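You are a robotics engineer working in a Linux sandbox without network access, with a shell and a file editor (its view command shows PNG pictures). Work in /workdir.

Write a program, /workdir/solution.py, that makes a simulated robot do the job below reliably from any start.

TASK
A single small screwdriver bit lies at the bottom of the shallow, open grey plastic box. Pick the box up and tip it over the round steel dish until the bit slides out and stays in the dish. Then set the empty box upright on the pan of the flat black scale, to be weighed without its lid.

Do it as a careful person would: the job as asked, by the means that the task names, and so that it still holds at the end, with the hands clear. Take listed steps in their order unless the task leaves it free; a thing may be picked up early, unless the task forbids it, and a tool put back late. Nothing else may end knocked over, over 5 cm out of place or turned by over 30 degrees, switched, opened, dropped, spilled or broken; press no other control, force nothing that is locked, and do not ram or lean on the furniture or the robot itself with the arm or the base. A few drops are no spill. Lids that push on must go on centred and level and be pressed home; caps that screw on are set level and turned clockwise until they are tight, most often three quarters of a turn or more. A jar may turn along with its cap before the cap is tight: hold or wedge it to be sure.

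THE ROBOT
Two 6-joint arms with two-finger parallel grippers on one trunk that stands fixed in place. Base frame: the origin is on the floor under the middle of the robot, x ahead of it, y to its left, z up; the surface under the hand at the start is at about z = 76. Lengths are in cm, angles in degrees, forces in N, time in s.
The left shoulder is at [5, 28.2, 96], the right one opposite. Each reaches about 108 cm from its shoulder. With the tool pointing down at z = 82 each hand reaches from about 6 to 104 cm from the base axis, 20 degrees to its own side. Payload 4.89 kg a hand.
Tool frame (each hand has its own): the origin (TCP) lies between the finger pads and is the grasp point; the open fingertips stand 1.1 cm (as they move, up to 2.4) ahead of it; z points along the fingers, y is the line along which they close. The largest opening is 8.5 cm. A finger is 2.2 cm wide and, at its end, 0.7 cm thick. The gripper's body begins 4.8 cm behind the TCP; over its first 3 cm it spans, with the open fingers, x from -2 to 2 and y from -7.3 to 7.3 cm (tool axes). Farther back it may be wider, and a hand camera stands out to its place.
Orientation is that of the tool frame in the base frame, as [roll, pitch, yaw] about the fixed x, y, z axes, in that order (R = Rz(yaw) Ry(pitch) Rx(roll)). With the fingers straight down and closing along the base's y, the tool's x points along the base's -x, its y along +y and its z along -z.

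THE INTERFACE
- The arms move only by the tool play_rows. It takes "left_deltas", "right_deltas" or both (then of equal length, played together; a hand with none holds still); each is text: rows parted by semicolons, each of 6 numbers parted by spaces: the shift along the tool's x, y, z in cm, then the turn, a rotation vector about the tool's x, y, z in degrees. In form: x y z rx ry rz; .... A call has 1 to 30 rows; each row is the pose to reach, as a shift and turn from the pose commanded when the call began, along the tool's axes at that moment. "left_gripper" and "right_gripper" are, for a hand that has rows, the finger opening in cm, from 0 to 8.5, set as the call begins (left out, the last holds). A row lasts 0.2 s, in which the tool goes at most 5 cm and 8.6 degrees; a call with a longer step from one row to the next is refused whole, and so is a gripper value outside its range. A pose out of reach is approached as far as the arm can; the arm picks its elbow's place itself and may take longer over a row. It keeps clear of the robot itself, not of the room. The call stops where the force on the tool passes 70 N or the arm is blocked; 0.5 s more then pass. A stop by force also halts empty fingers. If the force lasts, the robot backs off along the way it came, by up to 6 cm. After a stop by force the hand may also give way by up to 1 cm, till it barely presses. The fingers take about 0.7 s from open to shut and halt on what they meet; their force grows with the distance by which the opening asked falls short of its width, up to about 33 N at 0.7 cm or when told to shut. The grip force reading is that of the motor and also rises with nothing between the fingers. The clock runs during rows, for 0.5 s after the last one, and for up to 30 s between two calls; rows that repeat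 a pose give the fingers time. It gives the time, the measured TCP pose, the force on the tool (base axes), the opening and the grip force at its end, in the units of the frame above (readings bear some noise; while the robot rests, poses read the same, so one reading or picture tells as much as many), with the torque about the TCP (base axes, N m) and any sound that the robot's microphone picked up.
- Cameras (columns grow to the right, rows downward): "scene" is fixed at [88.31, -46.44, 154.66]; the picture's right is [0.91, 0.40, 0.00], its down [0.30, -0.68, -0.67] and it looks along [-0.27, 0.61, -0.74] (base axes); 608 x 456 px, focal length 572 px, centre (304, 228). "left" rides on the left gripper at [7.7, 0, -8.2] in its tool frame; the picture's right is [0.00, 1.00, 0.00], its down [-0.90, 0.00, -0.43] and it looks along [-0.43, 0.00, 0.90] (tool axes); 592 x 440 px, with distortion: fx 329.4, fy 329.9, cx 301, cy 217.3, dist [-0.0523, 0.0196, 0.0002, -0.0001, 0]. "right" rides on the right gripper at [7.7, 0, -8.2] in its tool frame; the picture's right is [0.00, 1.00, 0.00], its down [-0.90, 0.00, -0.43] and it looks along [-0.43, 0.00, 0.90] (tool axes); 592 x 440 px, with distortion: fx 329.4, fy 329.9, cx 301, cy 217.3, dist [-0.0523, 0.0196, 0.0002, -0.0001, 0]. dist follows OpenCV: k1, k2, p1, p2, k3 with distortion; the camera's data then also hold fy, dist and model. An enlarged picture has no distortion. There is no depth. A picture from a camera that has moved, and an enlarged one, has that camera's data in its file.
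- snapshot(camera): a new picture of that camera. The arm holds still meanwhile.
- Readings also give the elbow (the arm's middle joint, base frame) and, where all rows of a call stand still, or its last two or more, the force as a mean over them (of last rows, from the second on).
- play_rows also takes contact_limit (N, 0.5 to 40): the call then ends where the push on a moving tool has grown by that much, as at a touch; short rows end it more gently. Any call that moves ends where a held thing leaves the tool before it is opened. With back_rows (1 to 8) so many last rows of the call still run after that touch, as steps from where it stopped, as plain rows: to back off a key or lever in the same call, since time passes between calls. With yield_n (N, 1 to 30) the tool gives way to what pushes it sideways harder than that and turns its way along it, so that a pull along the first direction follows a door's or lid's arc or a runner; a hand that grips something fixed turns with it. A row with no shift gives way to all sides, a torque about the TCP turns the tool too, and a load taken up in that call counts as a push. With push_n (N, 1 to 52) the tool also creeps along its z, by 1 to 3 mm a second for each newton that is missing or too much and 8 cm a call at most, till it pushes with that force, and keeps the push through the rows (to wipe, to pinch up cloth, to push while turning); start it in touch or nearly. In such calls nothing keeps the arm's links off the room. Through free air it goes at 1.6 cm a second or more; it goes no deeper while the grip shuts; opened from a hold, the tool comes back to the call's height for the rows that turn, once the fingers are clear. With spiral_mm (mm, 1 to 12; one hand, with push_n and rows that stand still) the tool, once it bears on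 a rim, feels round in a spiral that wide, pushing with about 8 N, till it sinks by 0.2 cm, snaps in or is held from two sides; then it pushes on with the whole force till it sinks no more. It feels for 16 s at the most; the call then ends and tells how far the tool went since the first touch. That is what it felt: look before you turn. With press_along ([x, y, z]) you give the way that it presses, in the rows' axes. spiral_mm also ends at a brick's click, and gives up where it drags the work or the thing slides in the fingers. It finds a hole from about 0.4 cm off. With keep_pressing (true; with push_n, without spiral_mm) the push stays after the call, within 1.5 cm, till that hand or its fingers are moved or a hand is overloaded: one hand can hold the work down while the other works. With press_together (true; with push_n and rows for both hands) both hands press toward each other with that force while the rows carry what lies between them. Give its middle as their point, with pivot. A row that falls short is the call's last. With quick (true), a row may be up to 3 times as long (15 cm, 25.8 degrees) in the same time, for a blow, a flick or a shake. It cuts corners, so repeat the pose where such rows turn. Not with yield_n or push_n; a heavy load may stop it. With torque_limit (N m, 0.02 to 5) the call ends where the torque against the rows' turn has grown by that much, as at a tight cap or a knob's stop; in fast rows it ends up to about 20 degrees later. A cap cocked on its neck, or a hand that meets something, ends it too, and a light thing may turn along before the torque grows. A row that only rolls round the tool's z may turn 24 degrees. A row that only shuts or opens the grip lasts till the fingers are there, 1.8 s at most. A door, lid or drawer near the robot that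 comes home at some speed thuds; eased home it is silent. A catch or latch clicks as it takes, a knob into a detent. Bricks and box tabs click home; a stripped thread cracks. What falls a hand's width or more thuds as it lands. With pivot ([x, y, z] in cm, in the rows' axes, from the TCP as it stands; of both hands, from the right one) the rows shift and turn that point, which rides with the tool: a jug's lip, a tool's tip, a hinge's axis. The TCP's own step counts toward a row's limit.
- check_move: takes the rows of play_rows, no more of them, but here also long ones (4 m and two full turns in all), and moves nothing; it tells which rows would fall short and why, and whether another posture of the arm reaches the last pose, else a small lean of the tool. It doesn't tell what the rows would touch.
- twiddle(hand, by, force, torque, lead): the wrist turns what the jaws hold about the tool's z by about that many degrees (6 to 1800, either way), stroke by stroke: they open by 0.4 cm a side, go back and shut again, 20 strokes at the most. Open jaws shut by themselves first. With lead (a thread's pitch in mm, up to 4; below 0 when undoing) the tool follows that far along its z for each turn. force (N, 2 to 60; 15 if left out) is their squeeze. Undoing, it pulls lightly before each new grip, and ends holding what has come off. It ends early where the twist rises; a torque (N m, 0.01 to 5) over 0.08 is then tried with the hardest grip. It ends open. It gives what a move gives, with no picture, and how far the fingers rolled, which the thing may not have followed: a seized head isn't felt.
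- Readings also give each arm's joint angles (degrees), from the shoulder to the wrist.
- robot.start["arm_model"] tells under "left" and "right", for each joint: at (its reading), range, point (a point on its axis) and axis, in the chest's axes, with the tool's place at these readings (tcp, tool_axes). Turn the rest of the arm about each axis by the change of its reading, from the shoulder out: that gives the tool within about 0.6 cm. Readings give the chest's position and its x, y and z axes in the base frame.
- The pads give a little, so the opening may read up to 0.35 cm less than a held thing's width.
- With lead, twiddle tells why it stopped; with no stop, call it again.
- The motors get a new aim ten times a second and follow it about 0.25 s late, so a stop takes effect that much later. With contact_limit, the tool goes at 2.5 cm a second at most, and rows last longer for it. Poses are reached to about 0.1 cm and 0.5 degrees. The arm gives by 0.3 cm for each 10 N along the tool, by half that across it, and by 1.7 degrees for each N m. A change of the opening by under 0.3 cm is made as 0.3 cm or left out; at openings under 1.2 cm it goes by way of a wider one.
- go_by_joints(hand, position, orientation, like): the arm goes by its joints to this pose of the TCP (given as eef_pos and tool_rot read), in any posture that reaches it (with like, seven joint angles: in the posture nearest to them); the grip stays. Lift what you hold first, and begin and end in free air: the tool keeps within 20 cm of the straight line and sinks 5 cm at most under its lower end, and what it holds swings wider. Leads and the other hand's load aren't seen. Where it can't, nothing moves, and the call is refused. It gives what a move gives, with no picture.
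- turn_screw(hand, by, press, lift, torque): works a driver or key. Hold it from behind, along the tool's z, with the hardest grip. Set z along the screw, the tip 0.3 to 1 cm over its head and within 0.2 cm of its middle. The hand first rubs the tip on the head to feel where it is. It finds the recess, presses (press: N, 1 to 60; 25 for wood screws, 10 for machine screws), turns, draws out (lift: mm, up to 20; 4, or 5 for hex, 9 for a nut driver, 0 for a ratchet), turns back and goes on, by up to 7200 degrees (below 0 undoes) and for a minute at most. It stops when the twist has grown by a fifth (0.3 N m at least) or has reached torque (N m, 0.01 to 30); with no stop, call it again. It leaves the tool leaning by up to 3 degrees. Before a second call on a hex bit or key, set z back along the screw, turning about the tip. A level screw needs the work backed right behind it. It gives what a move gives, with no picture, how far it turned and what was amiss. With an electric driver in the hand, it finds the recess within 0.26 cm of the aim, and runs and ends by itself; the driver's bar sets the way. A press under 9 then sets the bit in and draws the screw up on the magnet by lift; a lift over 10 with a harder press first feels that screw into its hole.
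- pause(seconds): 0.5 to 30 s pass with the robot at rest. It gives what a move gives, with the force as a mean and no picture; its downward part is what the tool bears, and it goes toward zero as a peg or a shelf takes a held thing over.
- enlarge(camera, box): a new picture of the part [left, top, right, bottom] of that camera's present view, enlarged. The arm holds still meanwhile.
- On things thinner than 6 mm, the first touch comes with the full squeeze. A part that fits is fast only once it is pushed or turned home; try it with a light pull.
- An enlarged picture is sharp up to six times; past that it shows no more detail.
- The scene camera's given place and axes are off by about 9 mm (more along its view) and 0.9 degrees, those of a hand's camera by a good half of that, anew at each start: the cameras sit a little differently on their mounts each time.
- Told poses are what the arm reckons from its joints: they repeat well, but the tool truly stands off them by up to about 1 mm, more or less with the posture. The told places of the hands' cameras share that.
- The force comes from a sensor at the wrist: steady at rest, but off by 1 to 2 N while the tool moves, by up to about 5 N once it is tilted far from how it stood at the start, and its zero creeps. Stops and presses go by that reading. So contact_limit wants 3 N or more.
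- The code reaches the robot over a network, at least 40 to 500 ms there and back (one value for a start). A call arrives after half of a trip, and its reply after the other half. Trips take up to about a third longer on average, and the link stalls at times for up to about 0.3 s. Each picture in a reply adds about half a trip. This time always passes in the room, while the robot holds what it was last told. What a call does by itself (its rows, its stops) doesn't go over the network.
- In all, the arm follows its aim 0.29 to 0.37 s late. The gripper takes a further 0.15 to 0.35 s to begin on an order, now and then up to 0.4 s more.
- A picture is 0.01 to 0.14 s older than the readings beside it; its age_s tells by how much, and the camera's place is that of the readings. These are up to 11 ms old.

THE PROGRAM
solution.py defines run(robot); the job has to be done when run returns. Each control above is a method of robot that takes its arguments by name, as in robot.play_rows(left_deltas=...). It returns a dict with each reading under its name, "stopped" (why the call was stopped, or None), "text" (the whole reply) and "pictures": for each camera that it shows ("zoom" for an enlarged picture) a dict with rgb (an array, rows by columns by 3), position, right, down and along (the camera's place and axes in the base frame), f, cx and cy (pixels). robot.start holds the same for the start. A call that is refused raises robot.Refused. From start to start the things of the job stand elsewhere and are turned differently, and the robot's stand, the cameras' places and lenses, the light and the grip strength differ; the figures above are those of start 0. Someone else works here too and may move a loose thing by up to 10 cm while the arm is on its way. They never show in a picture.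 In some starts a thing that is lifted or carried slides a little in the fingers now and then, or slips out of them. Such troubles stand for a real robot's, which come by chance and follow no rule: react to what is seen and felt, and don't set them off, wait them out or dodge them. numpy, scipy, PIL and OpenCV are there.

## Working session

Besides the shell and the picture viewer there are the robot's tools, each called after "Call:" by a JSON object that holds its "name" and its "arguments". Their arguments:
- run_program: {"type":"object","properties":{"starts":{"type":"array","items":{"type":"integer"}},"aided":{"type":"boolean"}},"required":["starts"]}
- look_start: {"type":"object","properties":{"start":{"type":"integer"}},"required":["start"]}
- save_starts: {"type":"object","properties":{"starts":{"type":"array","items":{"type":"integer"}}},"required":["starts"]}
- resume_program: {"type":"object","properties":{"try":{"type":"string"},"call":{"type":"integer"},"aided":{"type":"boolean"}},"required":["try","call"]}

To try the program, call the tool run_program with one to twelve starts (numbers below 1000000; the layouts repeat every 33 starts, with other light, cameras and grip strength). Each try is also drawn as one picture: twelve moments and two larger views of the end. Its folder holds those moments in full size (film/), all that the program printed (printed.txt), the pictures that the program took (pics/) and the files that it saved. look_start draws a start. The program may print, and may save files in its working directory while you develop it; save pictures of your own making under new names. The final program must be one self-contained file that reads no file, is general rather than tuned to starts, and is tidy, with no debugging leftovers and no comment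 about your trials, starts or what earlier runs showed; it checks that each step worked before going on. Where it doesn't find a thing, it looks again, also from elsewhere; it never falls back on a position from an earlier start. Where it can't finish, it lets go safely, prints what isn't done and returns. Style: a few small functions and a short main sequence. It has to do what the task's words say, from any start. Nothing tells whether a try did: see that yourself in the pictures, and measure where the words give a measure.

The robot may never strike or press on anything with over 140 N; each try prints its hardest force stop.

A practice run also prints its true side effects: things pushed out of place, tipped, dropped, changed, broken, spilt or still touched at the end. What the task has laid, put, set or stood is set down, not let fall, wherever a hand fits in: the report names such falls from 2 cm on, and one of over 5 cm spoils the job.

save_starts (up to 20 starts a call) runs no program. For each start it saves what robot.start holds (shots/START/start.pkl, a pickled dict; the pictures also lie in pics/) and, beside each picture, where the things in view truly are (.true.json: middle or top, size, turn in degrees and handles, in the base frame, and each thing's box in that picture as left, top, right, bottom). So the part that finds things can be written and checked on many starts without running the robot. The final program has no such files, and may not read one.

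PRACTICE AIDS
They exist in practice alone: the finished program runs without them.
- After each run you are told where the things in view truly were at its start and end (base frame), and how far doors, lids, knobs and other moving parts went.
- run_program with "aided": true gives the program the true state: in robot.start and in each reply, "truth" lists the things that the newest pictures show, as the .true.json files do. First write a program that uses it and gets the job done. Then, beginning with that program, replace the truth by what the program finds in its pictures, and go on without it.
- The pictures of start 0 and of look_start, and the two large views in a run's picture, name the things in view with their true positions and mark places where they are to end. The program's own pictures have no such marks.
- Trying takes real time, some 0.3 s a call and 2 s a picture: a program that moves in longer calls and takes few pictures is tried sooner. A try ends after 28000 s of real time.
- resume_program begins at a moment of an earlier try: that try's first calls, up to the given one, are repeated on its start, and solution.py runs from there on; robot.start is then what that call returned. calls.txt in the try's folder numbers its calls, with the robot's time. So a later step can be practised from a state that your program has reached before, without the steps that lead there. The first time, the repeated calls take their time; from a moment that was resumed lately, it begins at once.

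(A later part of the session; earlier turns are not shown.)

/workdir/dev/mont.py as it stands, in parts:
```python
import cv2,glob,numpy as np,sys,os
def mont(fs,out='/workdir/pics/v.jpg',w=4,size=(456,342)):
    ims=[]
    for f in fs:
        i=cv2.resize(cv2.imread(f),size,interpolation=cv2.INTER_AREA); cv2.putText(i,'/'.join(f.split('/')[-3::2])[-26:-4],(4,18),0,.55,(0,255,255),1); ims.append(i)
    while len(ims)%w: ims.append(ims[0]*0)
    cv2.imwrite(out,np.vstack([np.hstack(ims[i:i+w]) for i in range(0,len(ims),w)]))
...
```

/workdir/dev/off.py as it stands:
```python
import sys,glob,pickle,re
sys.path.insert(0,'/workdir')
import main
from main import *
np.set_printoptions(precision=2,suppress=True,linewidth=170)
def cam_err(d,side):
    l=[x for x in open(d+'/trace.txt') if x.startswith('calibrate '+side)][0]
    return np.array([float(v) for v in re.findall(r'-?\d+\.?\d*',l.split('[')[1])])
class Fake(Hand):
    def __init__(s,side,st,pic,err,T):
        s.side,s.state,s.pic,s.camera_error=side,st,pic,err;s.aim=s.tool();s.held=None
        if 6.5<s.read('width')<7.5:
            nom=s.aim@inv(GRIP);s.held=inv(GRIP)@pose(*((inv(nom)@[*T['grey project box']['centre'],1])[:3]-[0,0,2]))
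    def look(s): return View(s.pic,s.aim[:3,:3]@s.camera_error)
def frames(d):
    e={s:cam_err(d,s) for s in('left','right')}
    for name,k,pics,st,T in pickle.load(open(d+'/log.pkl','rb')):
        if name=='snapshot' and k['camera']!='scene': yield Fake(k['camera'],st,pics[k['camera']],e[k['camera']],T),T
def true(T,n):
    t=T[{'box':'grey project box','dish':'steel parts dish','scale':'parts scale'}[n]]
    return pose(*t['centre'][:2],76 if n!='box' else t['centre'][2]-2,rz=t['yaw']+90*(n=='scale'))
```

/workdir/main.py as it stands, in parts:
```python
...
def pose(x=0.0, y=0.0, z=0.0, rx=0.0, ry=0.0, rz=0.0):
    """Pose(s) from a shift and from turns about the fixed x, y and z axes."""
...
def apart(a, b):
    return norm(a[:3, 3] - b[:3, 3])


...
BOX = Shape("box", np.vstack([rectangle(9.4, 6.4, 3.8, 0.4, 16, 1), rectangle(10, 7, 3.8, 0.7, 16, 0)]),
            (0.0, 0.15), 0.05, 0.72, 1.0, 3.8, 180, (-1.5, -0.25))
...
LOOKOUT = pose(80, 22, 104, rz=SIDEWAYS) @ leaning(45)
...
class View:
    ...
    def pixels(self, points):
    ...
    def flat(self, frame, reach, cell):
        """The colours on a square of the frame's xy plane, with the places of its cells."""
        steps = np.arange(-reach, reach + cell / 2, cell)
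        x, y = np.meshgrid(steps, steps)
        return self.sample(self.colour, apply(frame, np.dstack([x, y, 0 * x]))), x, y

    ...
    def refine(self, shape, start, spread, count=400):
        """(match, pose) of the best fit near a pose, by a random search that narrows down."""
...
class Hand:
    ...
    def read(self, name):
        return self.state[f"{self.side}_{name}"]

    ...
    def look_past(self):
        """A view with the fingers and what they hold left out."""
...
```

Call:
{"name": "run_program", "arguments": {"starts": [0,2,4,6,7], "aided": true}}

```text
start 0: the program ran to its end; ended at 329 s after 172 calls; force stops 0; side effects: none; picture: runs/014_start0/film.png
truly, at the start (base frame, cm): grey project box middle [73.0, -4.0, 78.0], turned -90.0 degrees; steel parts dish middle [90.0, 0.0, 77.7], turned -90.0 degrees; parts scale pan top [79.8, 14.5, 77.8], turned -90.0 degrees; screen cleaner bottle trigger middle [44.0, -2.9, 94.0], turned to -0.0 degrees (shut 0.0, open 20.0); lid middle [45.0, 7.0, 88.7], turned -90.0 degrees; rinsing glass middle [48.0, 17.0, 80.6], turned -90.0 degrees; screen cleaner bottle middle [44.0, -6.0, 87.2], turned -90.0 degrees; alcohol bottle middle [45.0, 7.0, 82.6], turned -90.0 degrees; usb stick middle [70.0, -29.0, 76.4], turned -60.0 degrees; fan rotor middle [72.0, -18.0, 77.4], turned to -0.0 degrees (shut 0.0, open 360.0); computer fan middle [72.2, -18.0, 77.3], turned -100.0 degrees; project box lid middle [50.0, -40.0, 76.5], turned -90.0 degrees; parts scale tare button middle [69.4, 9.0, 77.9], slid to -0.0 (shut 0.0, open 0.2); parts scale middle [78.0, 14.5, 76.9], turned -90.0 degrees; screwdriver bit middle [73.0, -4.0, 76.7], turned -90.0 degrees; soldering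 station plug middle [77.0, -47.0, 79.3], turned 0.0 degrees
truly, at the end (base frame, cm): grey project box middle [80.0, 2.8, 79.1], turned -90.0 degrees; steel parts dish middle [90.0, -0.1, 77.7], turned -91.0 degrees; parts scale pan top [79.8, 14.5, 77.8], turned -90.0 degrees; fan rotor middle [72.0, -18.0, 77.4], turned to -0.0 degrees (shut 0.0, open 360.0); screwdriver bit middle [77.2, -0.2, 77.1], turned 174.0 degrees; computer fan middle [72.2, -18.0, 77.3], turned -100.0 degrees; flux brush middle [81.0, -11.3, 76.8], turned 0.0 degrees; parts scale tare button middle [69.4, 9.0, 77.9], slid to -0.0 (shut 0.0, open 0.2); repair board middle [84.0, -18.0, 76.9], turned -82.0 degrees; screen cleaner bottle trigger middle [44.0, -2.9, 94.0], turned to -0.0 degrees (shut 0.0, open 20.0); screen cleaner bottle middle [44.0, -6.0, 87.2], turned -90.0 degrees; usb stick middle [70.0, -29.0, 76.4], turned -60.0 degrees; lid middle [45.0, 7.0, 88.7], turned -90.0 degrees; parts scale middle [78.0, 14.5, 76.9], turned -90.0 degrees; sponge middle [94.4, -13.8, 77.7]; alcohol bottle middle [45.0, 7.0, 82.6], turned -90.0 degrees
truly, parts that move: screen cleaner bottle trigger turns from 0 (shut) to 20 (open) degrees: -0 at the start, -0 to -0 on the way, -0 at the end; fan rotor turns from 0 (shut) to 360 (open) degrees: -0 at the start, -0 to -0 on the way, -0 at the end; parts scale tare button slides from 0 (shut) to 2 (open) mm: -0 at the start, -0 to -0 on the way, -0 at the end; second left parts cabinet drawer slides from 0 (shut) to 125 (open) mm: 0 at the start, 0 to 0 on the way, 0 at the end; second second parts cabinet drawer slides from 0 (shut) to 125 (open) mm: 0 at the start, 0 to 0 on the way, 0 at the end; third left parts cabinet drawer slides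 from 0 (shut) to 125 (open) mm: 0 at the start, 0 to 0 on the way, 0 at the end; third second parts cabinet drawer slides from 0 (shut) to 125 (open) mm: 0 at the start, 0 to 0 on the way, 0 at the end
Setback: the box slid in the fingers.
Setback: a move was cut short: stopped in row 4 (left hand): the held thing left the tool; the commanded pose is now the measured one.
Setback: a move was cut short: stopped in row 3 (left hand): the held thing left the tool; the commanded pose is now the measured one.
Setback: staged drop.
Setback: the box was not found.
Setback: the box was not found.
Setback: the box was not found.
Setback: the box was not found.
Setback: the box was not found.
Setback: the box was not found.
Setback: the box was not found.
Not done: the box is not on the scale, and the bit is not tipped out.

start 2: the program ran to its end; ended at 156 s after 91 calls; force stops 0; side effects: none; picture: runs/014_start2/film.png
truly, at the start (base frame, cm): grey project box middle [78.0, -14.0, 78.0], turned -90.0 degrees; steel parts dish middle [95.0, -10.0, 77.7], turned -90.0 degrees; parts scale pan top [84.8, 4.5, 77.8], turned -90.0 degrees; screen cleaner bottle trigger middle [49.0, -12.9, 94.0], turned to -0.0 degrees (shut 0.0, open 20.0); screen cleaner bottle middle [49.0, -16.0, 87.2], turned -90.0 degrees; lid middle [50.0, -3.0, 88.7], turned -90.0 degrees; rinsing glass middle [53.0, 7.0, 80.6], turned -90.0 degrees; alcohol bottle middle [50.0, -3.0, 82.6], turned -90.0 degrees; project box lid middle [55.0, -50.0, 76.5], turned -90.0 degrees; fan rotor middle [77.0, -28.0, 77.4], turned to -0.0 degrees (shut 0.0, open 360.0); computer fan middle [77.2, -28.0, 77.3], turned -100.0 degrees; usb stick middle [75.0, -39.0, 76.4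], turned -60.0 degrees
truly, at the end (base frame, cm): grey project box middle [84.7, 4.9, 79.8], turned -88.0 degrees; steel parts dish middle [94.9, -10.1, 77.7], turned -92.0 degrees; parts scale pan top [84.8, 4.5, 77.8], turned -90.0 degrees; parts scale middle [83.0, 4.5, 76.9], turned -90.0 degrees; parts scale tare button middle [74.4, -1.0, 77.9], slid to -0.0 (shut 0.0, open 0.2); marker pen middle [100.0, 4.0, 76.9], turned -80.0 degrees; screen cleaner bottle trigger middle [49.0, -12.9, 94.0], turned to -0.0 degrees (shut 0.0, open 20.0); screwdriver bit middle [93.3, -9.5, 78.4], turned 55.0 degrees; top left parts cabinet drawer middle [116.3, 6.5, 100.8], slid to 0.0 (shut 0.0, open 12.5); second left parts cabinet drawer middle [116.3, 6.5, 93.5], slid to 0.0 (shut 0.0, open 12.5); screen cleaner bottle middle [49.0, -16.0, 87.2], turned -90.0 degrees; third left parts cabinet drawer middle [116.3, 6.5, 86.2], slid to 0.0 (shut 0.0, open 12.5); top second parts cabinet drawer middle [116.3, -3.2, 100.8], slid to 0.0 (shut 0.0, open 12.5); second second parts cabinet drawer middle [116.3, -3.2, 93.5], slid to 0.0 (shut 0.0, open 12.5); third second parts cabinet drawer middle [116.3, -3.2, 86.2], slid to 0.0 (shut 0.0, open 12.5); rinsing glass middle [53.0, 7.0, 80.6], turned -90.0 degrees
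truly, parts that move: screen cleaner bottle trigger turns from 0 (shut) to 20 (open) degrees: -0 at the start, -0 to -0 on the way, -0 at the end; fan rotor turns from 0 (shut) to 360 (open) degrees: -0 at the start, -0 to -0 on the way, -0 at the end; parts scale tare button slides from 0 (shut) to 2 (open) mm: -0 at the start, -0 to -0 on the way, -0 at the end; top left parts cabinet drawer slides from 0 (shut) to 125 (open) mm: 0 at the start, 0 to 0 on the way, 0 at the end; top white drawer unit drawer slides from 0 (shut) to 475 (open) mm: 0 at the start, 0 to 0 on the way, 0 at the end; second left parts cabinet drawer slides from 0 (shut) to 125 (open) mm: 0 at the start, 0 to 0 on the way, 0 at the end; third left parts cabinet drawer slides from 0 (shut) to 125 (open) mm: 0 at the start, 0 to 0 on the way, 0 at the end; top second parts cabinet drawer slides from 0 (shut) to 125 (open) mm: 0 at the start, 0 to 0 on the way, 0 at the end
Setback: staged drop.
Setback: staged drop.

start 4: the program ran to its end; ended at 251 s after 115 calls; force stops 0; side effects: none; picture: runs/014_start4/film.png
truly, at the start (base frame, cm): grey project box middle [83.0, -9.0, 78.0], turned -90.0 degrees; steel parts dish middle [100.0, -5.0, 77.7], turned -90.0 degrees; parts scale pan top [89.8, 9.5, 77.8], turned -90.0 degrees; screen cleaner bottle trigger middle [54.0, -7.9, 94.0], turned to -0.0 degrees (shut 0.0, open 20.0); screen cleaner bottle middle [54.0, -11.0, 87.2], turned -90.0 degrees; lid middle [55.0, 2.0, 88.7], turned -90.0 degrees; rinsing glass middle [58.0, 12.0, 80.6], turned -90.0 degrees; alcohol bottle middle [55.0, 2.0, 82.6], turned -90.0 degrees; project box lid middle [60.0, -45.0, 76.5], turned -90.0 degrees
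truly, at the end (base frame, cm): grey project box middle [89.8, 10.1, 79.8], turned -90.0 degrees; steel parts dish middle [100.0, -5.0, 77.7], turned -91.0 degrees; parts scale pan top [89.8, 9.5, 77.8], turned -90.0 degrees; parts scale middle [88.0, 9.5, 76.9], turned -90.0 degrees; screen cleaner bottle trigger middle [54.0, -7.9, 94.0], turned to -0.0 degrees (shut 0.0, open 20.0); parts scale tare button middle [79.4, 4.0, 77.9], slid to -0.0 (shut 0.0, open 0.2); marker pen middle [105.0, 9.0, 76.9], turned -80.0 degrees; screen cleaner bottle middle [54.0, -11.0, 87.2], turned -90.0 degrees; screwdriver bit middle [98.3, -4.8, 77.4], turned 127.0 degrees; second left parts cabinet drawer middle [121.3, 11.5, 93.5], slid to 0.0 (shut 0.0, open 12.5); third left parts cabinet drawer middle [121.3, 11.5, 86.2], slid to 0.0 (shut 0.0, open 12.5); top second parts cabinet drawer middle [121.3, 1.8, 100.8], slid to 0.0 (shut 0.0, open 12.5); second second parts cabinet drawer middle [121.3, 1.8, 93.5], slid to 0.0 (shut 0.0, open 12.5); lid middle [55.0, 2.0, 88.7], turned -90.0 degrees; third second parts cabinet drawer middle [121.3, 1.8, 86.2], slid to 0.0 (shut 0.0, open 12.5); bottom left parts cabinet drawer middle [121.3, 11.5, 78.9], slid to 0.0 (shut 0.0, open 12.5)
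truly, parts that move: screen cleaner bottle trigger turns from 0 (shut) to 20 (open) degrees: -0 at the start, -0 to -0 on the way, -0 at the end; parts scale tare button slides from 0 (shut) to 2 (open) mm: -0 at the start, -0 to -0 on the way, -0 at the end; second left parts cabinet drawer slides from 0 (shut) to 125 (open) mm: 0 at the start, 0 to 0 on the way, 0 at the end; top white drawer unit drawer slides from 0 (shut) to 475 (open) mm: 0 at the start, 0 to 0 on the way, 0 at the end; fan rotor turns from 0 (shut) to 360 (open) degrees: -0 at the start, -0 to -0 on the way, -0 at the end; third second parts cabinet drawer slides from 0 (shut) to 125 (open) mm: 0 at the start, 0 to 0 on the way, 0 at the end; bottom second parts cabinet drawer slides from 0 (shut) to 125 (open) mm: 0 at the start, 0 to 0 on the way, 0 at the end; top second parts cabinet drawer slides from 0 (shut) to 125 (open) mm: 0 at the start, 0 to 0 on the way, 0 at the end
Setback: staged drop.
Setback: the box has moved.
Setback: the box has moved.
Setback: the box has moved.
Setback: staged drop.

start 6: the program ran to its end; ended at 168 s after 100 calls; force stops 0; side effects: none; picture: runs/014_start6/film.png
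truly, at the start (base frame, cm): grey project box middle [73.0, -9.0, 78.0], turned -90.0 degrees; steel parts dish middle [90.0, -5.0, 77.7], turned -90.0 degrees; parts scale pan top [79.8, 9.5, 77.8], turned -90.0 degrees; lid middle [45.0, 2.0, 88.7], turned -90.0 degrees; screen cleaner bottle middle [44.0, -11.0, 87.2], turned -90.0 degrees; rinsing glass middle [48.0, 12.0, 80.6], turned -90.0 degrees; alcohol bottle middle [45.0, 2.0, 82.6], turned -90.0 degrees; fan rotor middle [72.0, -23.0, 77.4], turned to -0.0 degrees (shut 0.0, open 360.0); project box lid middle [50.0, -45.0, 76.5], turned -90.0 degrees; computer fan middle [72.2, -23.0, 77.3], turned -100.0 degrees; parts scale tare button middle [69.4, 4.0, 77.9], slid to -0.0 (shut 0.0, open 0.2); usb stick middle [70.0, -34.0, 76.4], turned -60.0 degrees; screwdriver bit middle [73.0, -9.0, 76.7], turned -90.0 degrees; parts scale middle [78.0, 9.5, 76.9], turned -90.0 degrees
truly, at the end (base frame, cm): grey project box middle [79.9, 9.8, 79.8], turned -90.0 degrees; steel parts dish middle [90.0, -5.1, 77.7], turned -90.0 degrees; parts scale pan top [79.8, 9.5, 77.8], turned -90.0 degrees; parts scale middle [78.0, 9.5, 76.9], turned -90.0 degrees; screen cleaner bottle trigger middle [44.0, -7.9, 94.0], turned to -0.0 degrees (shut 0.0, open 20.0); parts scale tare button middle [69.4, 4.0, 77.9], slid to -0.0 (shut 0.0, open 0.2); screen cleaner bottle middle [44.0, -11.0, 87.2], turned -90.0 degrees; screwdriver bit middle [89.5, -1.5, 77.4], turned 76.0 degrees; marker pen middle [99.0, 9.3, 76.8], turned -86.0 degrees; second left parts cabinet drawer middle [111.3, 11.5, 93.5], slid to 0.0 (shut 0.0, open 12.5); lid middle [45.0, 2.0, 88.7], turned -90.0 degrees; third left parts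 cabinet drawer middle [111.3, 11.5, 86.2], slid to 0.0 (shut 0.0, open 12.5); top second parts cabinet drawer middle [111.3, 1.8, 100.8], slid to 0.0 (shut 0.0, open 12.5); second second parts cabinet drawer middle [111.3, 1.8, 93.5], slid to 0.0 (shut 0.0, open 12.5); third second parts cabinet drawer middle [111.3, 1.8, 86.2], slid to 0.0 (shut 0.0, open 12.5); bottom left parts cabinet drawer middle [111.3, 11.5, 78.9], slid to 0.0 (shut 0.0, open 12.5)
truly, parts that move: fan rotor turns from 0 (shut) to 360 (open) degrees: -0 at the start, -0 to -0 on the way, -0 at the end; parts scale tare button slides from 0 (shut) to 2 (open) mm: -0 at the start, -0 to -0 on the way, -0 at the end; second left parts cabinet drawer slides from 0 (shut) to 125 (open) mm: 0 at the start, 0 to 0 on the way, 0 at the end; top second parts cabinet drawer slides from 0 (shut) to 125 (open) mm: 0 at the start, 0 to 0 on the way, 0 at the end; third left parts cabinet drawer slides from 0 (shut) to 125 (open) mm: 0 at the start, 0 to 0 on the way, 0 at the end; second second parts cabinet drawer slides from 0 (shut) to 125 (open) mm: 0 at the start, 0 to 0 on the way, 0 at the end; third second parts cabinet drawer slides from 0 (shut) to 125 (open) mm: 0 at the start, 0 to 0 on the way, 0 at the end; bottom second parts cabinet drawer slides from 0 (shut) to 125 (open) mm: 0 at the start, 0 to 0 on the way, 0 at the end
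Setback: staged drop.
Setback: staged drop.

start 7: the program ran to its end; ended at 144 s after 91 calls; force stops 0; side effects: project box was dropped, not set down; picture: runs/014_start7/film.png
truly, at the start (base frame, cm): grey project box middle [78.0, -9.0, 78.0], turned -90.0 degrees; steel parts dish middle [95.0, -5.0, 77.7], turned -90.0 degrees; parts scale pan top [84.8, 9.5, 77.8], turned -90.0 degrees; screen cleaner bottle trigger middle [49.0, -7.9, 94.0], turned to -0.0 degrees (shut 0.0, open 20.0); screen cleaner bottle middle [49.0, -11.0, 87.2], turned -90.0 degrees; lid middle [50.0, 2.0, 88.7], turned -90.0 degrees; rinsing glass middle [53.0, 12.0, 80.6], turned -90.0 degrees; alcohol bottle middle [50.0, 2.0, 82.6], turned -90.0 degrees; parts scale tare button middle [74.4, 4.0, 77.9], slid to -0.0 (shut 0.0, open 0.2); parts scale middle [83.0, 9.5, 76.9], turned -90.0 degrees; project box lid middle [55.0, -45.0, 76.5], turned -90.0 degrees; fan rotor middle [77.0, -23.0, 77.4], turned to -0.0 degrees (shut 0.0, open 360.0); computer fan middle [77.2, -23.0, 77.3], turned -100.0 degrees; usb stick middle [75.0, -34.0, 76.4], turned -60.0 degrees
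truly, at the end (base frame, cm): grey project box middle [84.6, 10.0, 79.8], turned -89.0 degrees; steel parts dish middle [95.0, -5.0, 77.7], turned -90.0 degrees; parts scale pan top [84.8, 9.5, 77.8], turned -90.0 degrees; parts scale middle [83.0, 9.5, 76.9], turned -90.0 degrees; screen cleaner bottle trigger middle [49.0, -7.9, 94.0], turned to -0.0 degrees (shut 0.0, open 20.0); parts scale tare button middle [74.4, 4.0, 77.9], slid to -0.0 (shut 0.0, open 0.2); marker pen middle [100.0, 9.0, 76.9], turned -80.0 degrees; screen cleaner bottle middle [49.0, -11.0, 87.2], turned -90.0 degrees; screwdriver bit middle [92.8, -5.5, 77.4], turned -38.0 degrees; top left parts cabinet drawer middle [116.3, 11.5, 100.8], slid to 0.0 (shut 0.0, open 12.5); second left parts cabinet drawer middle [116.3, 11.5, 93.5], slid to 0.0 (shut 0.0, open 12.5); lid middle [50.0, 2.0, 88.7], turned -90.0 degrees; third left parts cabinet drawer middle [116.3, 11.5, 86.2], slid to 0.0 (shut 0.0, open 12.5); second second parts cabinet drawer middle [116.3, 1.8, 93.5], slid to 0.0 (shut 0.0, open 12.5); rinsing glass middle [53.0, 12.0, 80.6], turned -90.0 degrees; third second parts cabinet drawer middle [116.3, 1.8, 86.2], slid to 0.0 (shut 0.0, open 12.5)
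truly, parts that move: screen cleaner bottle trigger turns from 0 (shut) to 20 (open) degrees: -0 at the start, -0 to -0 on the way, -0 at the end; parts scale tare button slides from 0 (shut) to 2 (open) mm: -0 at the start, -0 to -0 on the way, -0 at the end; fan rotor turns from 0 (shut) to 360 (open) degrees: -0 at the start, -0 to -0 on the way, -0 at the end; top left parts cabinet drawer slides from 0 (shut) to 125 (open) mm: 0 at the start, 0 to 0 on the way, 0 at the end; second left parts cabinet drawer slides from 0 (shut) to 125 (open) mm: 0 at the start, 0 to 0 on the way, 0 at the end; third left parts cabinet drawer slides from 0 (shut) to 125 (open) mm: 0 at the start, 0 to 0 on the way, 0 at the end; second second parts cabinet drawer slides from 0 (shut) to 125 (open) mm: 0 at the start, 0 to 0 on the way, 0 at the end; third second parts cabinet drawer slides from 0 (shut) to 125 (open) mm: 0 at the start, 0 to 0 on the way, 0 at the end
Setback: staged drop.
Setback: staged drop.
```

```bash
cd /workdir && head -48 runs/014_start0/trace.txt | cut -c1-130; for k in 2 4 6 7; do echo == $k; grep -a -A7 "STAGED lies" runs/014_start$k/trace.txt | grep -av "spot dish\|spot scale" | cut -c1-110; done
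```

```text
calibrate left 0.72 [-0.1   0.02  0.32]
calibrate right 0.65 [-0.33  0.23  0.01]
spot dish [0.69] [90.51 -0.6  76.  ] 1.26
spot scale [0.74] [78.32 14.11 76.  ] 0.53
free 0.9 [73.08 -5.25 75.37] [-0.17  0.31  0.3 ]
spot box [0.89] [73.14 -4.8  76.  ] 89.6
free 0.93 [72.57 -4.95 75.36] [ 7.8   6.43 -0.01]
spot box [0.91, 0.91] [73.09 -4.5  76.  ] 89.65
free 0.9 [72.97 -4.82 75.72] [-1.34  2.43  0.65]
spot box [0.87, 0.86] [73.06 -4.54 76.  ] 90.19
   TRUE held [-0.08  0.01  0.  ] 0
grip 0.69 [0.39 0.06 0.08] [ 0. -0.  0.] 7.0
   TRUE held [-0.01 -0.01 -1.93] 0
grip 0.74 [ 0.43  0.04 -1.86] [ 0. -0.  0.] 7.0
   stopped: stopped in row 4 (left hand): the held thing left the tool; the commanded pose is now the 
   TRUE moved grey project box [73.0, -4.1, 78.0] [72.8, -1.3, 78.0] -99.0 0 at 24.2
spot dish [0.69, 0.69] [89.98 -0.51 76.  ] 4.65
spot scale [0.74, 0.74] [78.3  14.13 76.  ] 0.73
free 0.88 [73.12 -2.05 76.06] [-2.54 -0.41  0.33]
spot box [0.87] [72.93 -2.12 76.  ] 81.29
free 0.94 [72.25 -2.25 75.34] [ 6.75  7.83 -0.71]
spot box [0.92, 0.92] [72.93 -1.81 76.  ] 81.31
free 0.92 [72.59 -2.06 75.83] [-0.48  2.98  0.09]
spot box [0.86, 0.84] [72.77 -1.84 76.  ] 81.82
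   TRUE held [-0.35  0.01 -0.09] 0
grip 0.76 [0.12 0.04 0.1 ] [-0.  0.  0.] 7.28
grip 0.74 [ 0.17 -0.05 -0.06] [-0.  0.  0.] 7.24
   stopped: stopped in row 3 (left hand): the held thing left the tool; the commanded pose is now the 
   TRUE held [-0.31  0.19 -6.27] 0
spot dish [0.68, 0.68] [90.51 -0.66 76.  ] -3.0
spot scale [0.72, 0.72] [78.36 14.18 76.  ] 0.78
free 0.89 [73.28 -2.07 76.1 ] [-0.59 -0.93  0.21]
spot box [0.88] [73.22 -2.22 76.  ] 80.05
free 0.94 [72.8  -2.46 75.37] [0.78 8.42 0.17]
spot box [0.92, 0.91] [73.12 -1.92 76.  ] 80.17
free 0.9 [72.77 -2.39 75.64] [ 0.35  4.39 -0.26]
spot box [0.85, 0.84] [73.01 -1.98 76.  ] 81.39
   TRUE held [-0.29 -0.04 -0.07] 0
grip 0.67 [ 0.23 -0.03  0.12] [ 0. -0. -0.] 7.16
grip 0.7 [ 0.22 -0.06  0.12] [ 0. -0. -0.] 7.12
grip 0.68 [ 0.3   0.04 -0.04] [ 0. -0. -0.] 7.12
   STAGED drop at 0.28 [83.91  1.76 82.13]
   TRUE moved grey project box [83.8, 2.2, 84.1] [82.6, 3.8, 80.9] -77.0 11 at 86.2
   TRUE moved grey project box [82.6, 3.8, 80.9] [80.3, 3.5, 81.4] -82.0 1 at 88.9
   STAGED lies [80.3, 3.5, 81.4] -82.0 1 bit [77.9, 5.9, 80.0]
   stopped: stopped in row 5 (left hand): the held thing left the tool; the commanded pose is now the 
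   TRUE moved grey project box [80.3, 3.5, 81.4] [79.8, 4.3, 79.4] -90.0 17 at 91.5
   TRUE moved grey project box [79.8, 4.3, 79.4] [79.9, 3.6, 79.2] -90.0 15 at 93.6
== 2
   STAGED lies [83.4, -10.1, 78.0] -85.0 0 bit [80.6, -9.1, 76.7]
free 0.87 [ 83.29 -10.52  76.16] [-2.13 -1.46  0.38]
spot box [0.86] [ 83.19 -10.79  76.  ] 95.57
free 0.87 [ 83.56 -10.33  75.5 ] [-0.82 -1.02 -0.61]
spot box [0.85, 0.8] [ 83.35 -10.48  76.  ] 95.86
   TRUE moved grey project box [83.2, -10.1, 78.0] [77.7, -14.4, 84.2] -90.0 0 at 49.1
--
   STAGED lies [89.7, -4.7, 81.0] -59.0 14 bit [86.3, -3.2, 78.9]
   stopped: stopped in row 14 (left hand): the force on the tool changed by as much as was asked; the 
   TRUE held [-3.    0.04 -2.92] 2
touch True [ 77.74 -14.72  79.06]
free 0.85 [ 77.32 -12.74  75.32] [ 0.34 -0.76 -0.21]
spot box [0.84] [ 77.39 -12.27  76.  ] 91.95
== 4
   STAGED lies [90.0, -1.7, 81.0] -59.0 7 bit [88.0, 0.5, 79.3]
   TRUE moved grey project box [90.0, -1.7, 81.0] [87.5, 2.4, 94.1] -59.0 7 at 40.8
   TRUE moved grey project box [87.5, 2.4, 94.1] [84.9, 7.5, 79.8] -62.0 0 at 43.4
free 0.9 [85.38  6.65 76.46] [ 0.79  0.66 -0.27]
spot box [0.87] [85.47  6.58 76.  ] 117.51
free 0.92 [85.25  7.34 77.57] [-1.27 -1.34  0.32]
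--
   STAGED lies [94.5, 0.9, 80.9] -52.0 13 bit [91.9, 2.7, 78.9]
   stopped: stopped in row 13 (left hand): the force on the tool changed by as much as was asked; the 
   TRUE held [-3.17 -0.08 -3.17] 0
touch True [83.15 -9.51 79.19]
free 0.88 [82.7  -6.74 75.92] [ 9.44 26.72 -3.64]
spot box [0.83] [83.18 -6.35 76.  ] 91.96
== 6
   STAGED lies [81.8, 0.0, 81.1] -76.0 7 bit [80.1, 3.9, 79.4]
   stopped: stopped in row 7 (left hand): the held thing left the tool; the commanded pose is now the 
   TRUE moved grey project box [81.8, 0.0, 81.1] [82.1, 4.1, 79.8] -77.0 0 at 29.4
free 0.89 [82.56  2.98 76.67] [-0.79  1.37 -0.52]
spot box [0.85] [82.58  2.83 76.  ] 103.14
free 0.9 [82.35  3.77 77.62] [0.1  2.2  0.27]
--
   STAGED lies [82.3, -2.2, 81.5] -76.0 7 bit [79.7, 0.9, 79.7]
   stopped: stopped in row 8 (left hand): the held thing left the tool; the commanded pose is now the 
   TRUE moved grey project box [82.3, -2.2, 81.5] [92.1, 7.6, 78.9] -90.0 17 at 83.8
free 0.86 [92.25  6.64 75.75] [17.06  1.4  -4.3 ]
spot box [0.69] [92.25  6.64 75.75] 89.9
free 0.94 [91.51  7.28 77.1 ] [-2.3   2.79 -0.74]
== 7
   STAGED lies [86.1, 0.3, 81.0] -69.0 7 bit [83.3, 2.6, 79.3]
   TRUE moved grey project box [86.1, 0.3, 81.0] [84.5, 4.7, 94.3] -69.0 7 at 28.7
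   TRUE moved grey project box [84.5, 4.7, 94.3] [83.4, 8.7, 79.8] -74.0 0 at 30.8
free 0.92 [83.35  7.83 76.46] [-0.33  1.82  0.93]
spot box [0.86] [83.28  7.78 76.  ] 105.02
free 0.93 [83.4   8.33 77.74] [-2.12  2.67  0.69]
--
   STAGED lies [90.7, 0.5, 81.1] -61.0 14 bit [87.1, 3.0, 78.7]
   stopped: stopped in row 13 (left hand): the force on the tool changed by as much as was asked; the 
   TRUE held [-2.89  0.02 -2.86] 5
touch True [77.66 -9.3  79.18]
   TRUE moved grey project box [77.8, -6.2, 78.3] [77.7, -6.3, 78.0] -83.0 0 at 87.2
free 0.89 [77.5  -6.92 75.68] [-1.6  -0.68  0.69]
```

View /workdir/runs/014_start0/film.png

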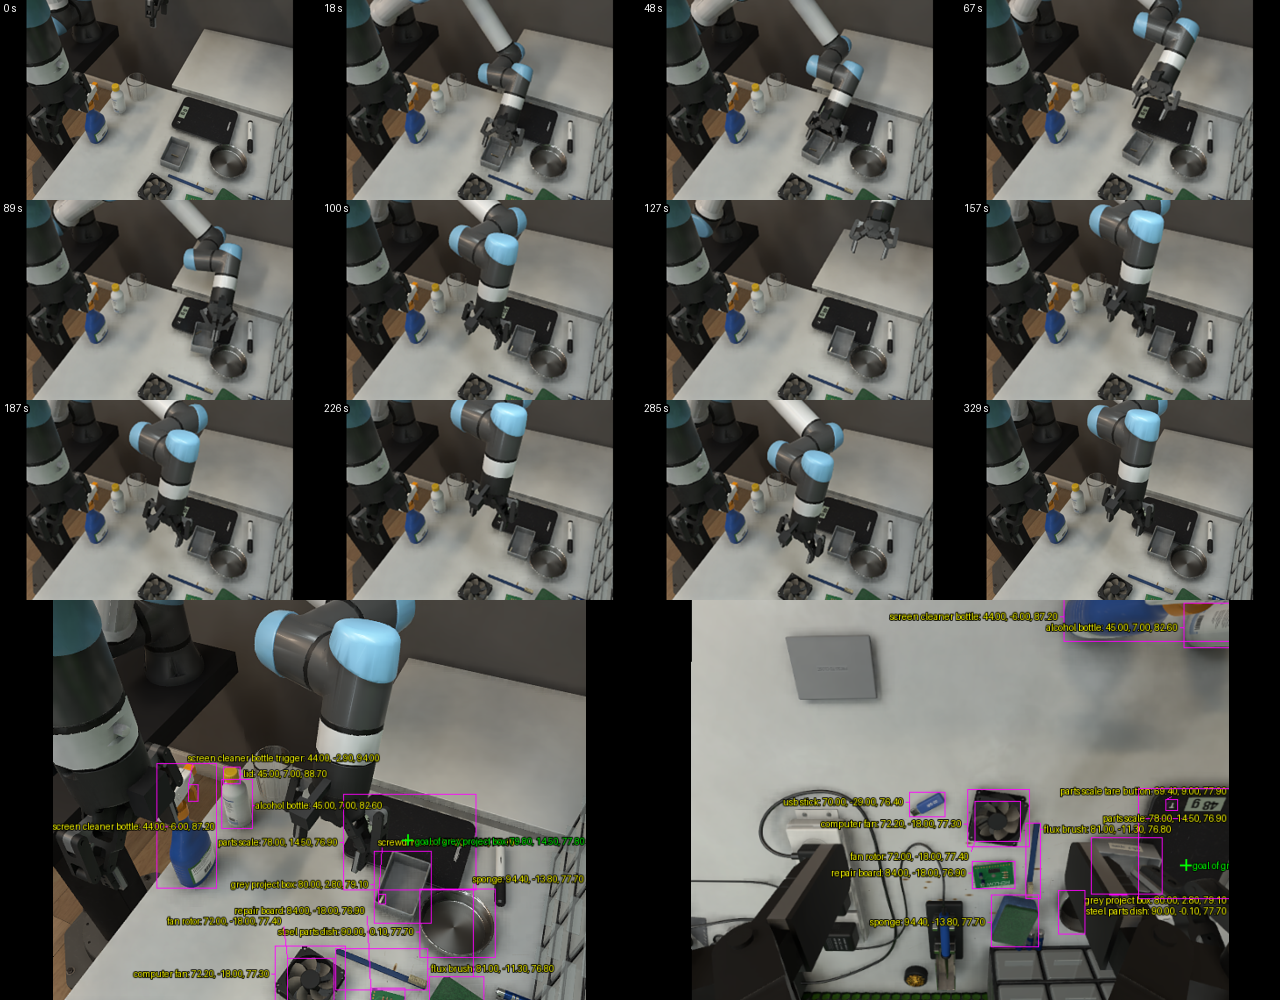

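```bash
cd /workdir && sed -n 49,66p runs/014_start0/trace.txt | cut -c1-110; echo ==4; grep -a -A32 "STAGED lies \[90" runs/014_start4/trace.txt | grep -av "spot dish\|spot scale" | cut -c1-110; echo ==6;  grep -a -A14 "STAGED lies \[82.3" runs/014_start6/trace.txt | grep -av "spot dish\|spot scale" | cut -c1-110; grep -a -A16 "STAGED lies \[90.7" runs/014_start7/trace.txt | grep -av "spot dish\|spot scale" | cut -c1-110
```

```text
spot dish [0.69, 0.69] [90.   -0.59 76.  ] 0.36
spot scale [0.69, 0.69] [78.35 14.18 76.  ] 0.97
free 0.91 [ 73.47 -12.56  79.23] [-0.45 -2.85  0.44]
spot box [0.79] [ 73.47 -12.56  79.23] 79.42
   TRUE moved grey project box [79.9, 3.4, 79.2] [80.0, 3.1, 79.1] -90.0 14 at 99.9
free 0.6 [ 71.96 -16.21  78.51] [-0.05 -2.59  0.08]
spot box [0.46, 0.54] [ 72.02 -15.94  79.04] -100.1
free 0.72 [ 85.96 -45.35  76.59] [ 3.99  0.46 -1.56]
spot box [0.68, 0.2] [ 86.5  -45.72  76.  ] 91.41
free 0.69 [ 86.34 -46.59  73.88] [ 6.39 -2.63  1.25]
spot box [0.61, 0.47] [ 86.34 -46.59  73.88] 2.01
free 0.73 [ 83.2  -46.1   77.76] [-5.28  3.94 -2.88]
spot box [0.65, 0.21] [ 83.2  -46.1   77.76] -3.02
spot dish [0.7, 0.7] [89.97 -0.61 76.  ] 4.72
spot scale [0.69, 0.69] [78.27 14.16 76.  ] 0.63
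free 0.88 [ 73.36 -13.48  78.42] [-0.3  -2.42 -1.53]
spot box [0.79] [ 73.36 -13.48  78.42] 79.48
free 0.59 [ 71.88 -16.26  78.48] [-1.11 -1.66  0.04]
==4
   STAGED lies [90.0, -1.7, 81.0] -59.0 7 bit [88.0, 0.5, 79.3]
   TRUE moved grey project box [90.0, -1.7, 81.0] [87.5, 2.4, 94.1] -59.0 7 at 40.8
   TRUE moved grey project box [87.5, 2.4, 94.1] [84.9, 7.5, 79.8] -62.0 0 at 43.4
free 0.9 [85.38  6.65 76.46] [ 0.79  0.66 -0.27]
spot box [0.87] [85.47  6.58 76.  ] 117.51
free 0.92 [85.25  7.34 77.57] [-1.27 -1.34  0.32]
spot box [0.79, 0.79] [85.25  7.34 77.57] 117.73
   TRUE moved grey project box [85.0, 7.5, 79.9] [83.1, -9.3, 84.4] -90.0 1 at 61.4
   stopped: stopped in row 26 (left hand): the force on the tool changed by as much as was asked; the 
   TRUE moved grey project box [83.1, -9.3, 84.4] [83.1, -9.3, 78.1] -90.0 1 at 67.5
touch True [83.16 -9.61 75.78]
free 0.92 [ 82.21 -15.4   79.98] [-1.69 -5.06  3.29]
spot box [0.8] [ 82.21 -15.4   79.98] 84.15
free 0.86 [83.54 -9.36 75.34] [-1.3   0.17 -0.42]
spot box [0.84, 0.62] [83.37 -9.47 76.  ] 90.45
free 0.88 [ 82.35 -17.58  78.23] [-4.1  -2.07  2.21]
spot box [0.79] [ 82.35 -17.58  78.23] 84.36
free 0.86 [83.45 -9.2  75.56] [-0.04 -2.19  0.31]
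spot box [0.84, 0.61] [83.38 -9.48 76.  ] 90.43
free 0.88 [ 82.27 -17.24  78.43] [-2.99 -3.49  2.86]
spot box [0.8] [ 81.85 -20.23  76.  ] 81.66
free 0.76 [83.09 -9.21 75.44] [ 3.95 -3.59 -0.3 ]
spot box [0.75, 0.47] [83.26 -9.65 76.  ] 90.97
==6
   STAGED lies [82.3, -2.2, 81.5] -76.0 7 bit [79.7, 0.9, 79.7]
   stopped: stopped in row 8 (left hand): the held thing left the tool; the commanded pose is now the 
   TRUE moved grey project box [82.3, -2.2, 81.5] [92.1, 7.6, 78.9] -90.0 17 at 83.8
free 0.86 [92.25  6.64 75.75] [17.06  1.4  -4.3 ]
spot box [0.69] [92.25  6.64 75.75] 89.9
free 0.94 [91.51  7.28 77.1 ] [-2.3   2.79 -0.74]
spot box [0.76, 0.8] [91.51  7.28 77.1 ] -90.32
   TRUE moved grey project box [92.2, 7.6, 79.0] [73.2, -9.2, 84.0] -90.0 1 at 101.8
   stopped: stopped in row 24 (left hand): the force on the tool changed by as much as was asked; the 
   TRUE moved grey project box [73.2, -9.2, 84.0] [73.2, -9.3, 78.0] -90.0 0 at 107.2
touch True [73.16 -9.66 76.23]
   STAGED lies [90.7, 0.5, 81.1] -61.0 14 bit [87.1, 3.0, 78.7]
   stopped: stopped in row 13 (left hand): the force on the tool changed by as much as was asked; the 
   TRUE held [-2.89  0.02 -2.86] 5
touch True [77.66 -9.3  79.18]
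   TRUE moved grey project box [77.8, -6.2, 78.3] [77.7, -6.3, 78.0] -83.0 0 at 87.2
free 0.89 [77.5  -6.92 75.68] [-1.6  -0.68  0.69]
spot box [0.88] [77.39 -6.78 76.  ] 96.59
free 0.89 [78.18 -7.36 75.1 ] [-9.11  8.45  1.81]
spot box [0.9, 0.9] [77.68 -6.69 76.  ] 96.25
free 0.9 [77.42 -7.09 75.61] [-3.2  -3.63 -0.53]
spot box [0.9, 0.9] [77.71 -6.66 76.  ] -83.92
   TRUE held [-0.07  0.06  0.01] 0
grip 0.68 [ 0.48 -0.21 -0.21] [-0. -0. -0.] 7.05
grip 0.66 [ 0.41 -0.14 -0.3 ] [ 0. -0. -0.] 7.05
grip 0.67 [ 0.48 -0.17 -0.33] [ 0.  0. -0.] 7.05
```

```bash
cd /workdir/dev && cat > t16.py <<'E'
from off import *
import cv2
ims=[];seen=set();data=[]
for d in sorted(glob.glob('/workdir/runs/01[34]*')):
    for h,T in frames(d):
        b=T['grey project box']
        if h.read('width')>8 and (b['tilt']>3 or b['centre'][2]>78.5):
            key=(d,h.side,tuple(np.round(h.aim[:3,3])),tuple(b['centre']))
            if key in seen: continue
            seen.add(key);v=h.look_past();c=np.array(b['centre'])
            if h.side=='left' and abs(c[0]-T['parts scale pan']['top'][0])<1 and abs(c[1]-T['parts scale pan']['top'][1])<1: continue
            data.append((d[-11:],h,T))
            u,w=v.pixels(c[None])[:,0];im=cv2.getRectSubPix(np.ascontiguousarray(h.pic['rgb'][...,::-1]),(260,220),(float(u),float(w)))
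            cv2.putText(im,f'{len(data)-1} {d[-6:]} {h.side[0]} t{b["tilt"]}',(4,16),0,.5,(0,255,255));ims.append(im)
while len(ims)%5: ims.append(ims[0]*0)
cv2.imwrite('/workdir/pics/v.jpg',np.vstack([np.hstack(ims[i:i+5]) for i in range(0,len(ims),5)]));print(len(data))
pickle.dump(data,open('tilted.pkl','wb'))
E
python3 t16.py
```

```text
21
```

View /workdir/pics/v.jpg

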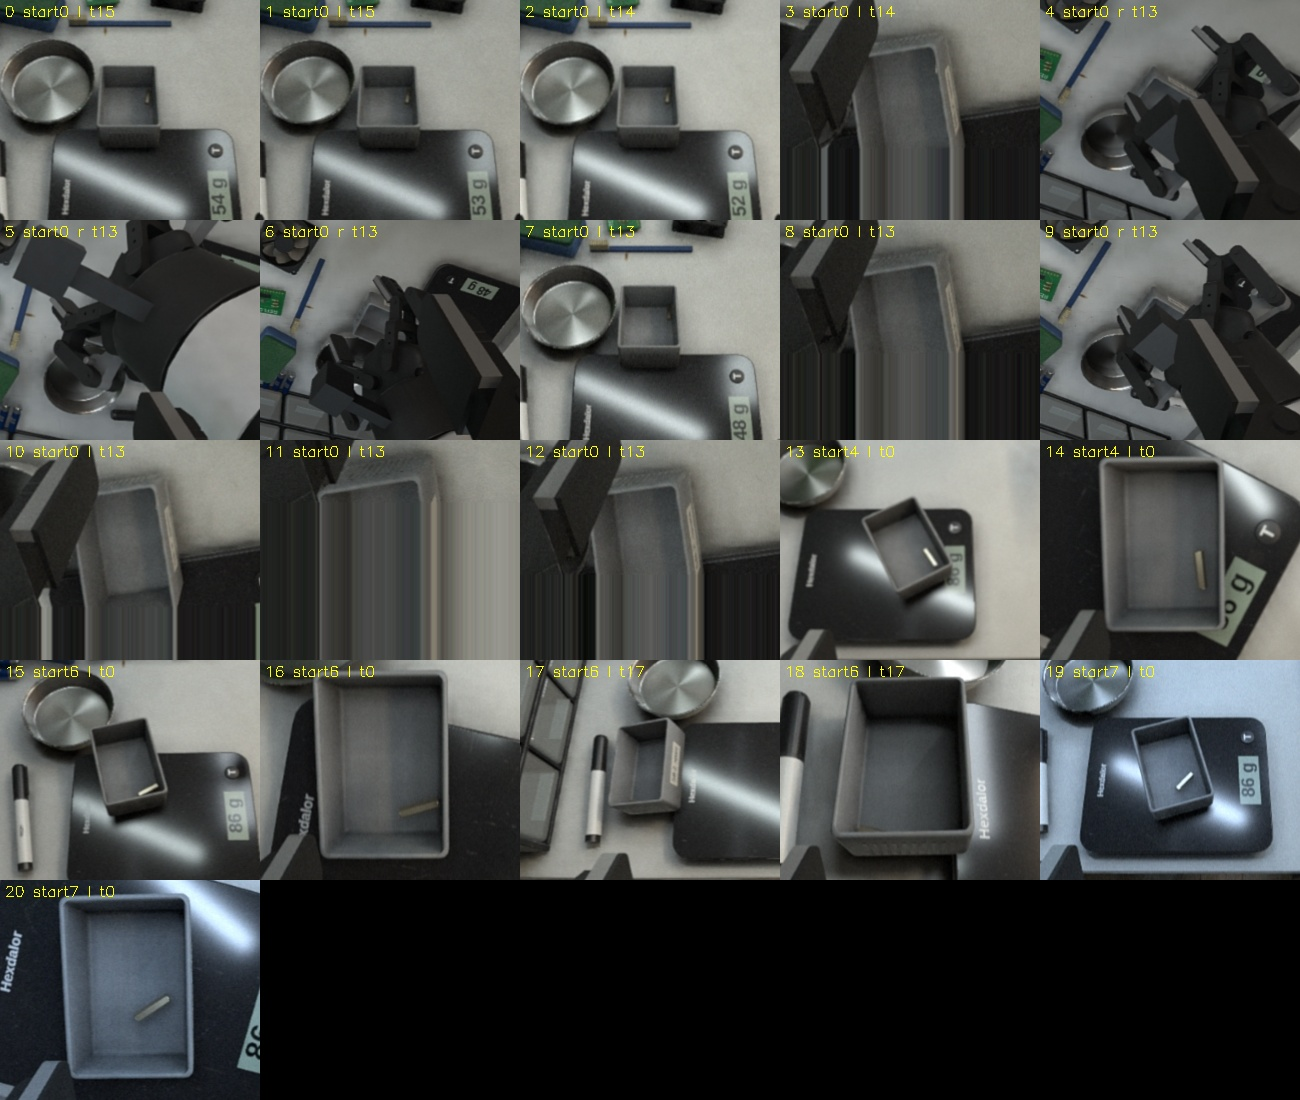

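```bash
cd /workdir/dev && cat > t17.py <<'E'
from off import *
import cv2
data=[];seen=set()
for d in sorted(glob.glob('/workdir/runs/009*')+glob.glob('/workdir/runs/01[2-9]*')):
    for h,T in frames(d):
        b=T['grey project box']
        key=(d,h.side,tuple(np.round(h.aim[:3,3])),tuple(np.round(b['centre'])))
        if key in seen or h.read('width')<8 or h.side!='left' or apart(h.aim,LOOKOUT)>1: continue
        seen.add(key);data.append((d[-11:],h,T))
pickle.dump(data,open('look.pkl','wb'));print(len(data))
ims=[]
for n,h,T in data:
    v=h.look_past();B=true(T,'box');D=true(T,'dish');fan=pose(D[0,3]-17.8,D[1,3]-18+2.5,76,rz=-100)
    bench=np.median(v.colour[v.grey>np.nanpercentile(v.grey,75)],axis=0).mean()
    o=[]
    for P in(B,fan):
        s,p=v.refine(BOX,P,(.7,1.2,0,0,0,3),2000)
        c,x,y=v.flat(p@pose(z=3.8),4.4,.1);g=c.mean(2)[abs(y[:,0])<2.9]-bench
        o.append(f'{s:.2f} tone {np.median(g):.2f} mean {g.mean():.2f} sd {g.std():.2f} lap {abs(cv2.Laplacian(cv2.GaussianBlur(g,(0,0),1.5),-1)).mean()*1000:.1f}')
    print(n,T['grey project box']['tilt'],' | '.join(o))
    if n.endswith('4_start4'): ims.append(h.pic['rgb'][...,::-1])
cv2.imwrite('/workdir/pics/v.jpg',np.hstack([ims[0],ims[2]]))
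E
OMP_NUM_THREADS=1 python3 t17.py
```

```text
36
009_start12 0 0.85 tone -0.87 mean -0.97 sd 0.36 lap 10.2 | 0.79 tone -1.37 mean -1.58 sd 0.62 lap 37.8
009_start16 0 0.85 tone -1.04 mean -1.02 sd 0.35 lap 11.4 | 0.48 tone nan mean nan sd nan lap nan
009_start19 0 0.88 tone -1.05 mean -1.08 sd 0.38 lap 11.7 | 0.70 tone -1.54 mean -1.71 sd 0.67 lap 35.0
012_start22 0 0.90 tone -1.07 mean -1.07 sd 0.35 lap 10.2 | 0.44 tone nan mean nan sd nan lap nan
012_start23 0 0.90 tone -0.80 mean -0.90 sd 0.35 lap 7.9 | 0.61 tone -1.29 mean -1.47 sd 0.60 lap 27.9
012_start23 0 0.87 tone -0.79 mean -0.90 sd 0.35 lap 8.1 | 0.55 tone nan mean nan sd nan lap nan
012_start24 0 0.92 tone -0.83 mean -0.95 sd 0.36 lap 9.9 | 0.77 tone -1.40 mean -1.60 sd 0.64 lap 41.5
012_start25 0 0.85 tone -0.97 mean -1.01 sd 0.37 lap 11.5 | 0.76 tone -1.41 mean -1.61 sd 0.67 lap 39.2
012_start26 0 0.81 tone -0.93 mean -0.99 sd 0.37 lap 10.5 | 0.82 tone -1.47 mean -1.64 sd 0.65 lap 38.1
012_start27 0 0.92 tone -0.78 mean -0.89 sd 0.36 lap 9.8 | 0.77 tone -1.33 mean -1.56 sd 0.64 lap 37.3
012_start28 0 0.84 tone -1.01 mean -1.03 sd 0.42 lap 12.0 | 0.58 tone nan mean nan sd nan lap nan
012_start29 0 0.93 tone -0.85 mean -0.94 sd 0.36 lap 9.6 | 0.58 tone nan mean nan sd nan lap nan
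012_start30 0 0.90 tone -0.92 mean -0.96 sd 0.37 lap 10.8 | 0.57 tone nan mean nan sd nan lap nan
012_start31 0 0.93 tone -0.90 mean -0.98 sd 0.38 lap 9.7 | 0.60 tone -1.48 mean -1.65 sd 0.70 lap 38.7
012_start32 0 0.85 tone -0.95 mean -1.00 sd 0.37 lap 9.7 | 0.76 tone -1.39 mean -1.57 sd 0.68 lap 39.1
012_start33 0 0.84 tone -0.91 mean -0.97 sd 0.35 lap 12.3 | 0.80 tone -1.40 mean -1.55 sd 0.62 lap 37.8
/013_start1 0 0.90 tone -0.88 mean -0.98 sd 0.38 lap 10.0 | 0.82 tone -1.46 mean -1.61 sd 0.65 lap 40.0
/013_start1 0 0.93 tone -0.76 mean -0.89 sd 0.41 lap 11.1 | 0.81 tone -1.46 mean -1.63 sd 0.65 lap 39.5
/013_start1 0 0.87 tone -0.85 mean -0.96 sd 0.42 lap 10.4 | 0.81 tone -1.44 mean -1.62 sd 0.65 lap 38.6
/013_start1 0 0.90 tone -0.86 mean -0.94 sd 0.39 lap 6.9 | 0.81 tone -1.42 mean -1.62 sd 0.67 lap 40.2
/014_start0 0 0.89 tone -0.99 mean -1.03 sd 0.38 lap 12.0 | 0.80 tone -1.51 mean -1.65 sd 0.64 lap 37.0
/014_start0 0 0.88 tone -0.95 mean -0.98 sd 0.40 lap 11.8 | 0.80 tone -1.40 mean -1.60 sd 0.64 lap 36.3
/014_start0 15 0.71 tone -0.87 mean -0.87 sd 0.31 lap 10.0 | 0.80 tone -1.47 mean -1.64 sd 0.63 lap 36.6
/014_start0 14 0.71 tone -0.87 mean -0.86 sd 0.30 lap 9.9 | 0.79 tone -1.45 mean -1.62 sd 0.63 lap 37.4
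/014_start2 0 0.84 tone -1.01 mean -1.06 sd 0.38 lap 8.5 | 0.48 tone nan mean nan sd nan lap nan
/014_start2 0 0.86 tone -0.89 mean -0.98 sd 0.41 lap 7.6 | 0.48 tone nan mean nan sd nan lap nan
/014_start2 0 0.83 tone -0.97 mean -1.00 sd 0.39 lap 6.1 | 0.46 tone nan mean nan sd nan lap nan
/014_start4 0 0.79 tone -0.90 mean -0.99 sd 0.35 lap 8.7 | 0.79 tone -1.45 mean -1.62 sd 0.60 lap 30.0
/014_start4 0 0.87 tone -0.70 mean -0.86 sd 0.45 lap 12.1 | 0.80 tone -1.45 mean -1.61 sd 0.59 lap 30.9
/014_start4 0 0.84 tone -0.84 mean -0.96 sd 0.39 lap 7.5 | 0.80 tone -1.45 mean -1.63 sd 0.62 lap 32.7
/014_start6 0 0.82 tone -1.07 mean -1.06 sd 0.39 lap 11.4 | 0.64 tone -1.46 mean -1.63 sd 0.66 lap 35.3
/014_start6 0 0.86 tone -0.82 mean -0.97 sd 0.50 lap 13.0 | 0.61 tone nan mean nan sd nan lap nan
/014_start6 17 0.66 tone -0.86 mean -0.98 sd 0.46 lap 9.8 | 0.64 tone -1.46 mean -1.64 sd 0.66 lap 35.0
/014_start7 0 0.82 tone -0.88 mean -0.95 sd 0.35 lap 9.7 | 0.72 tone -1.40 mean -1.59 sd 0.67 lap 37.6
/014_start7 0 0.91 tone -0.65 mean -0.84 sd 0.51 lap 15.0 | 0.74 tone -1.41 mean -1.60 sd 0.68 lap 37.3
/014_start7 0 0.88 tone -0.83 mean -0.92 sd 0.39 lap 7.7 | 0.75 tone -1.38 mean -1.58 sd 0.66 lap 38.0
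```

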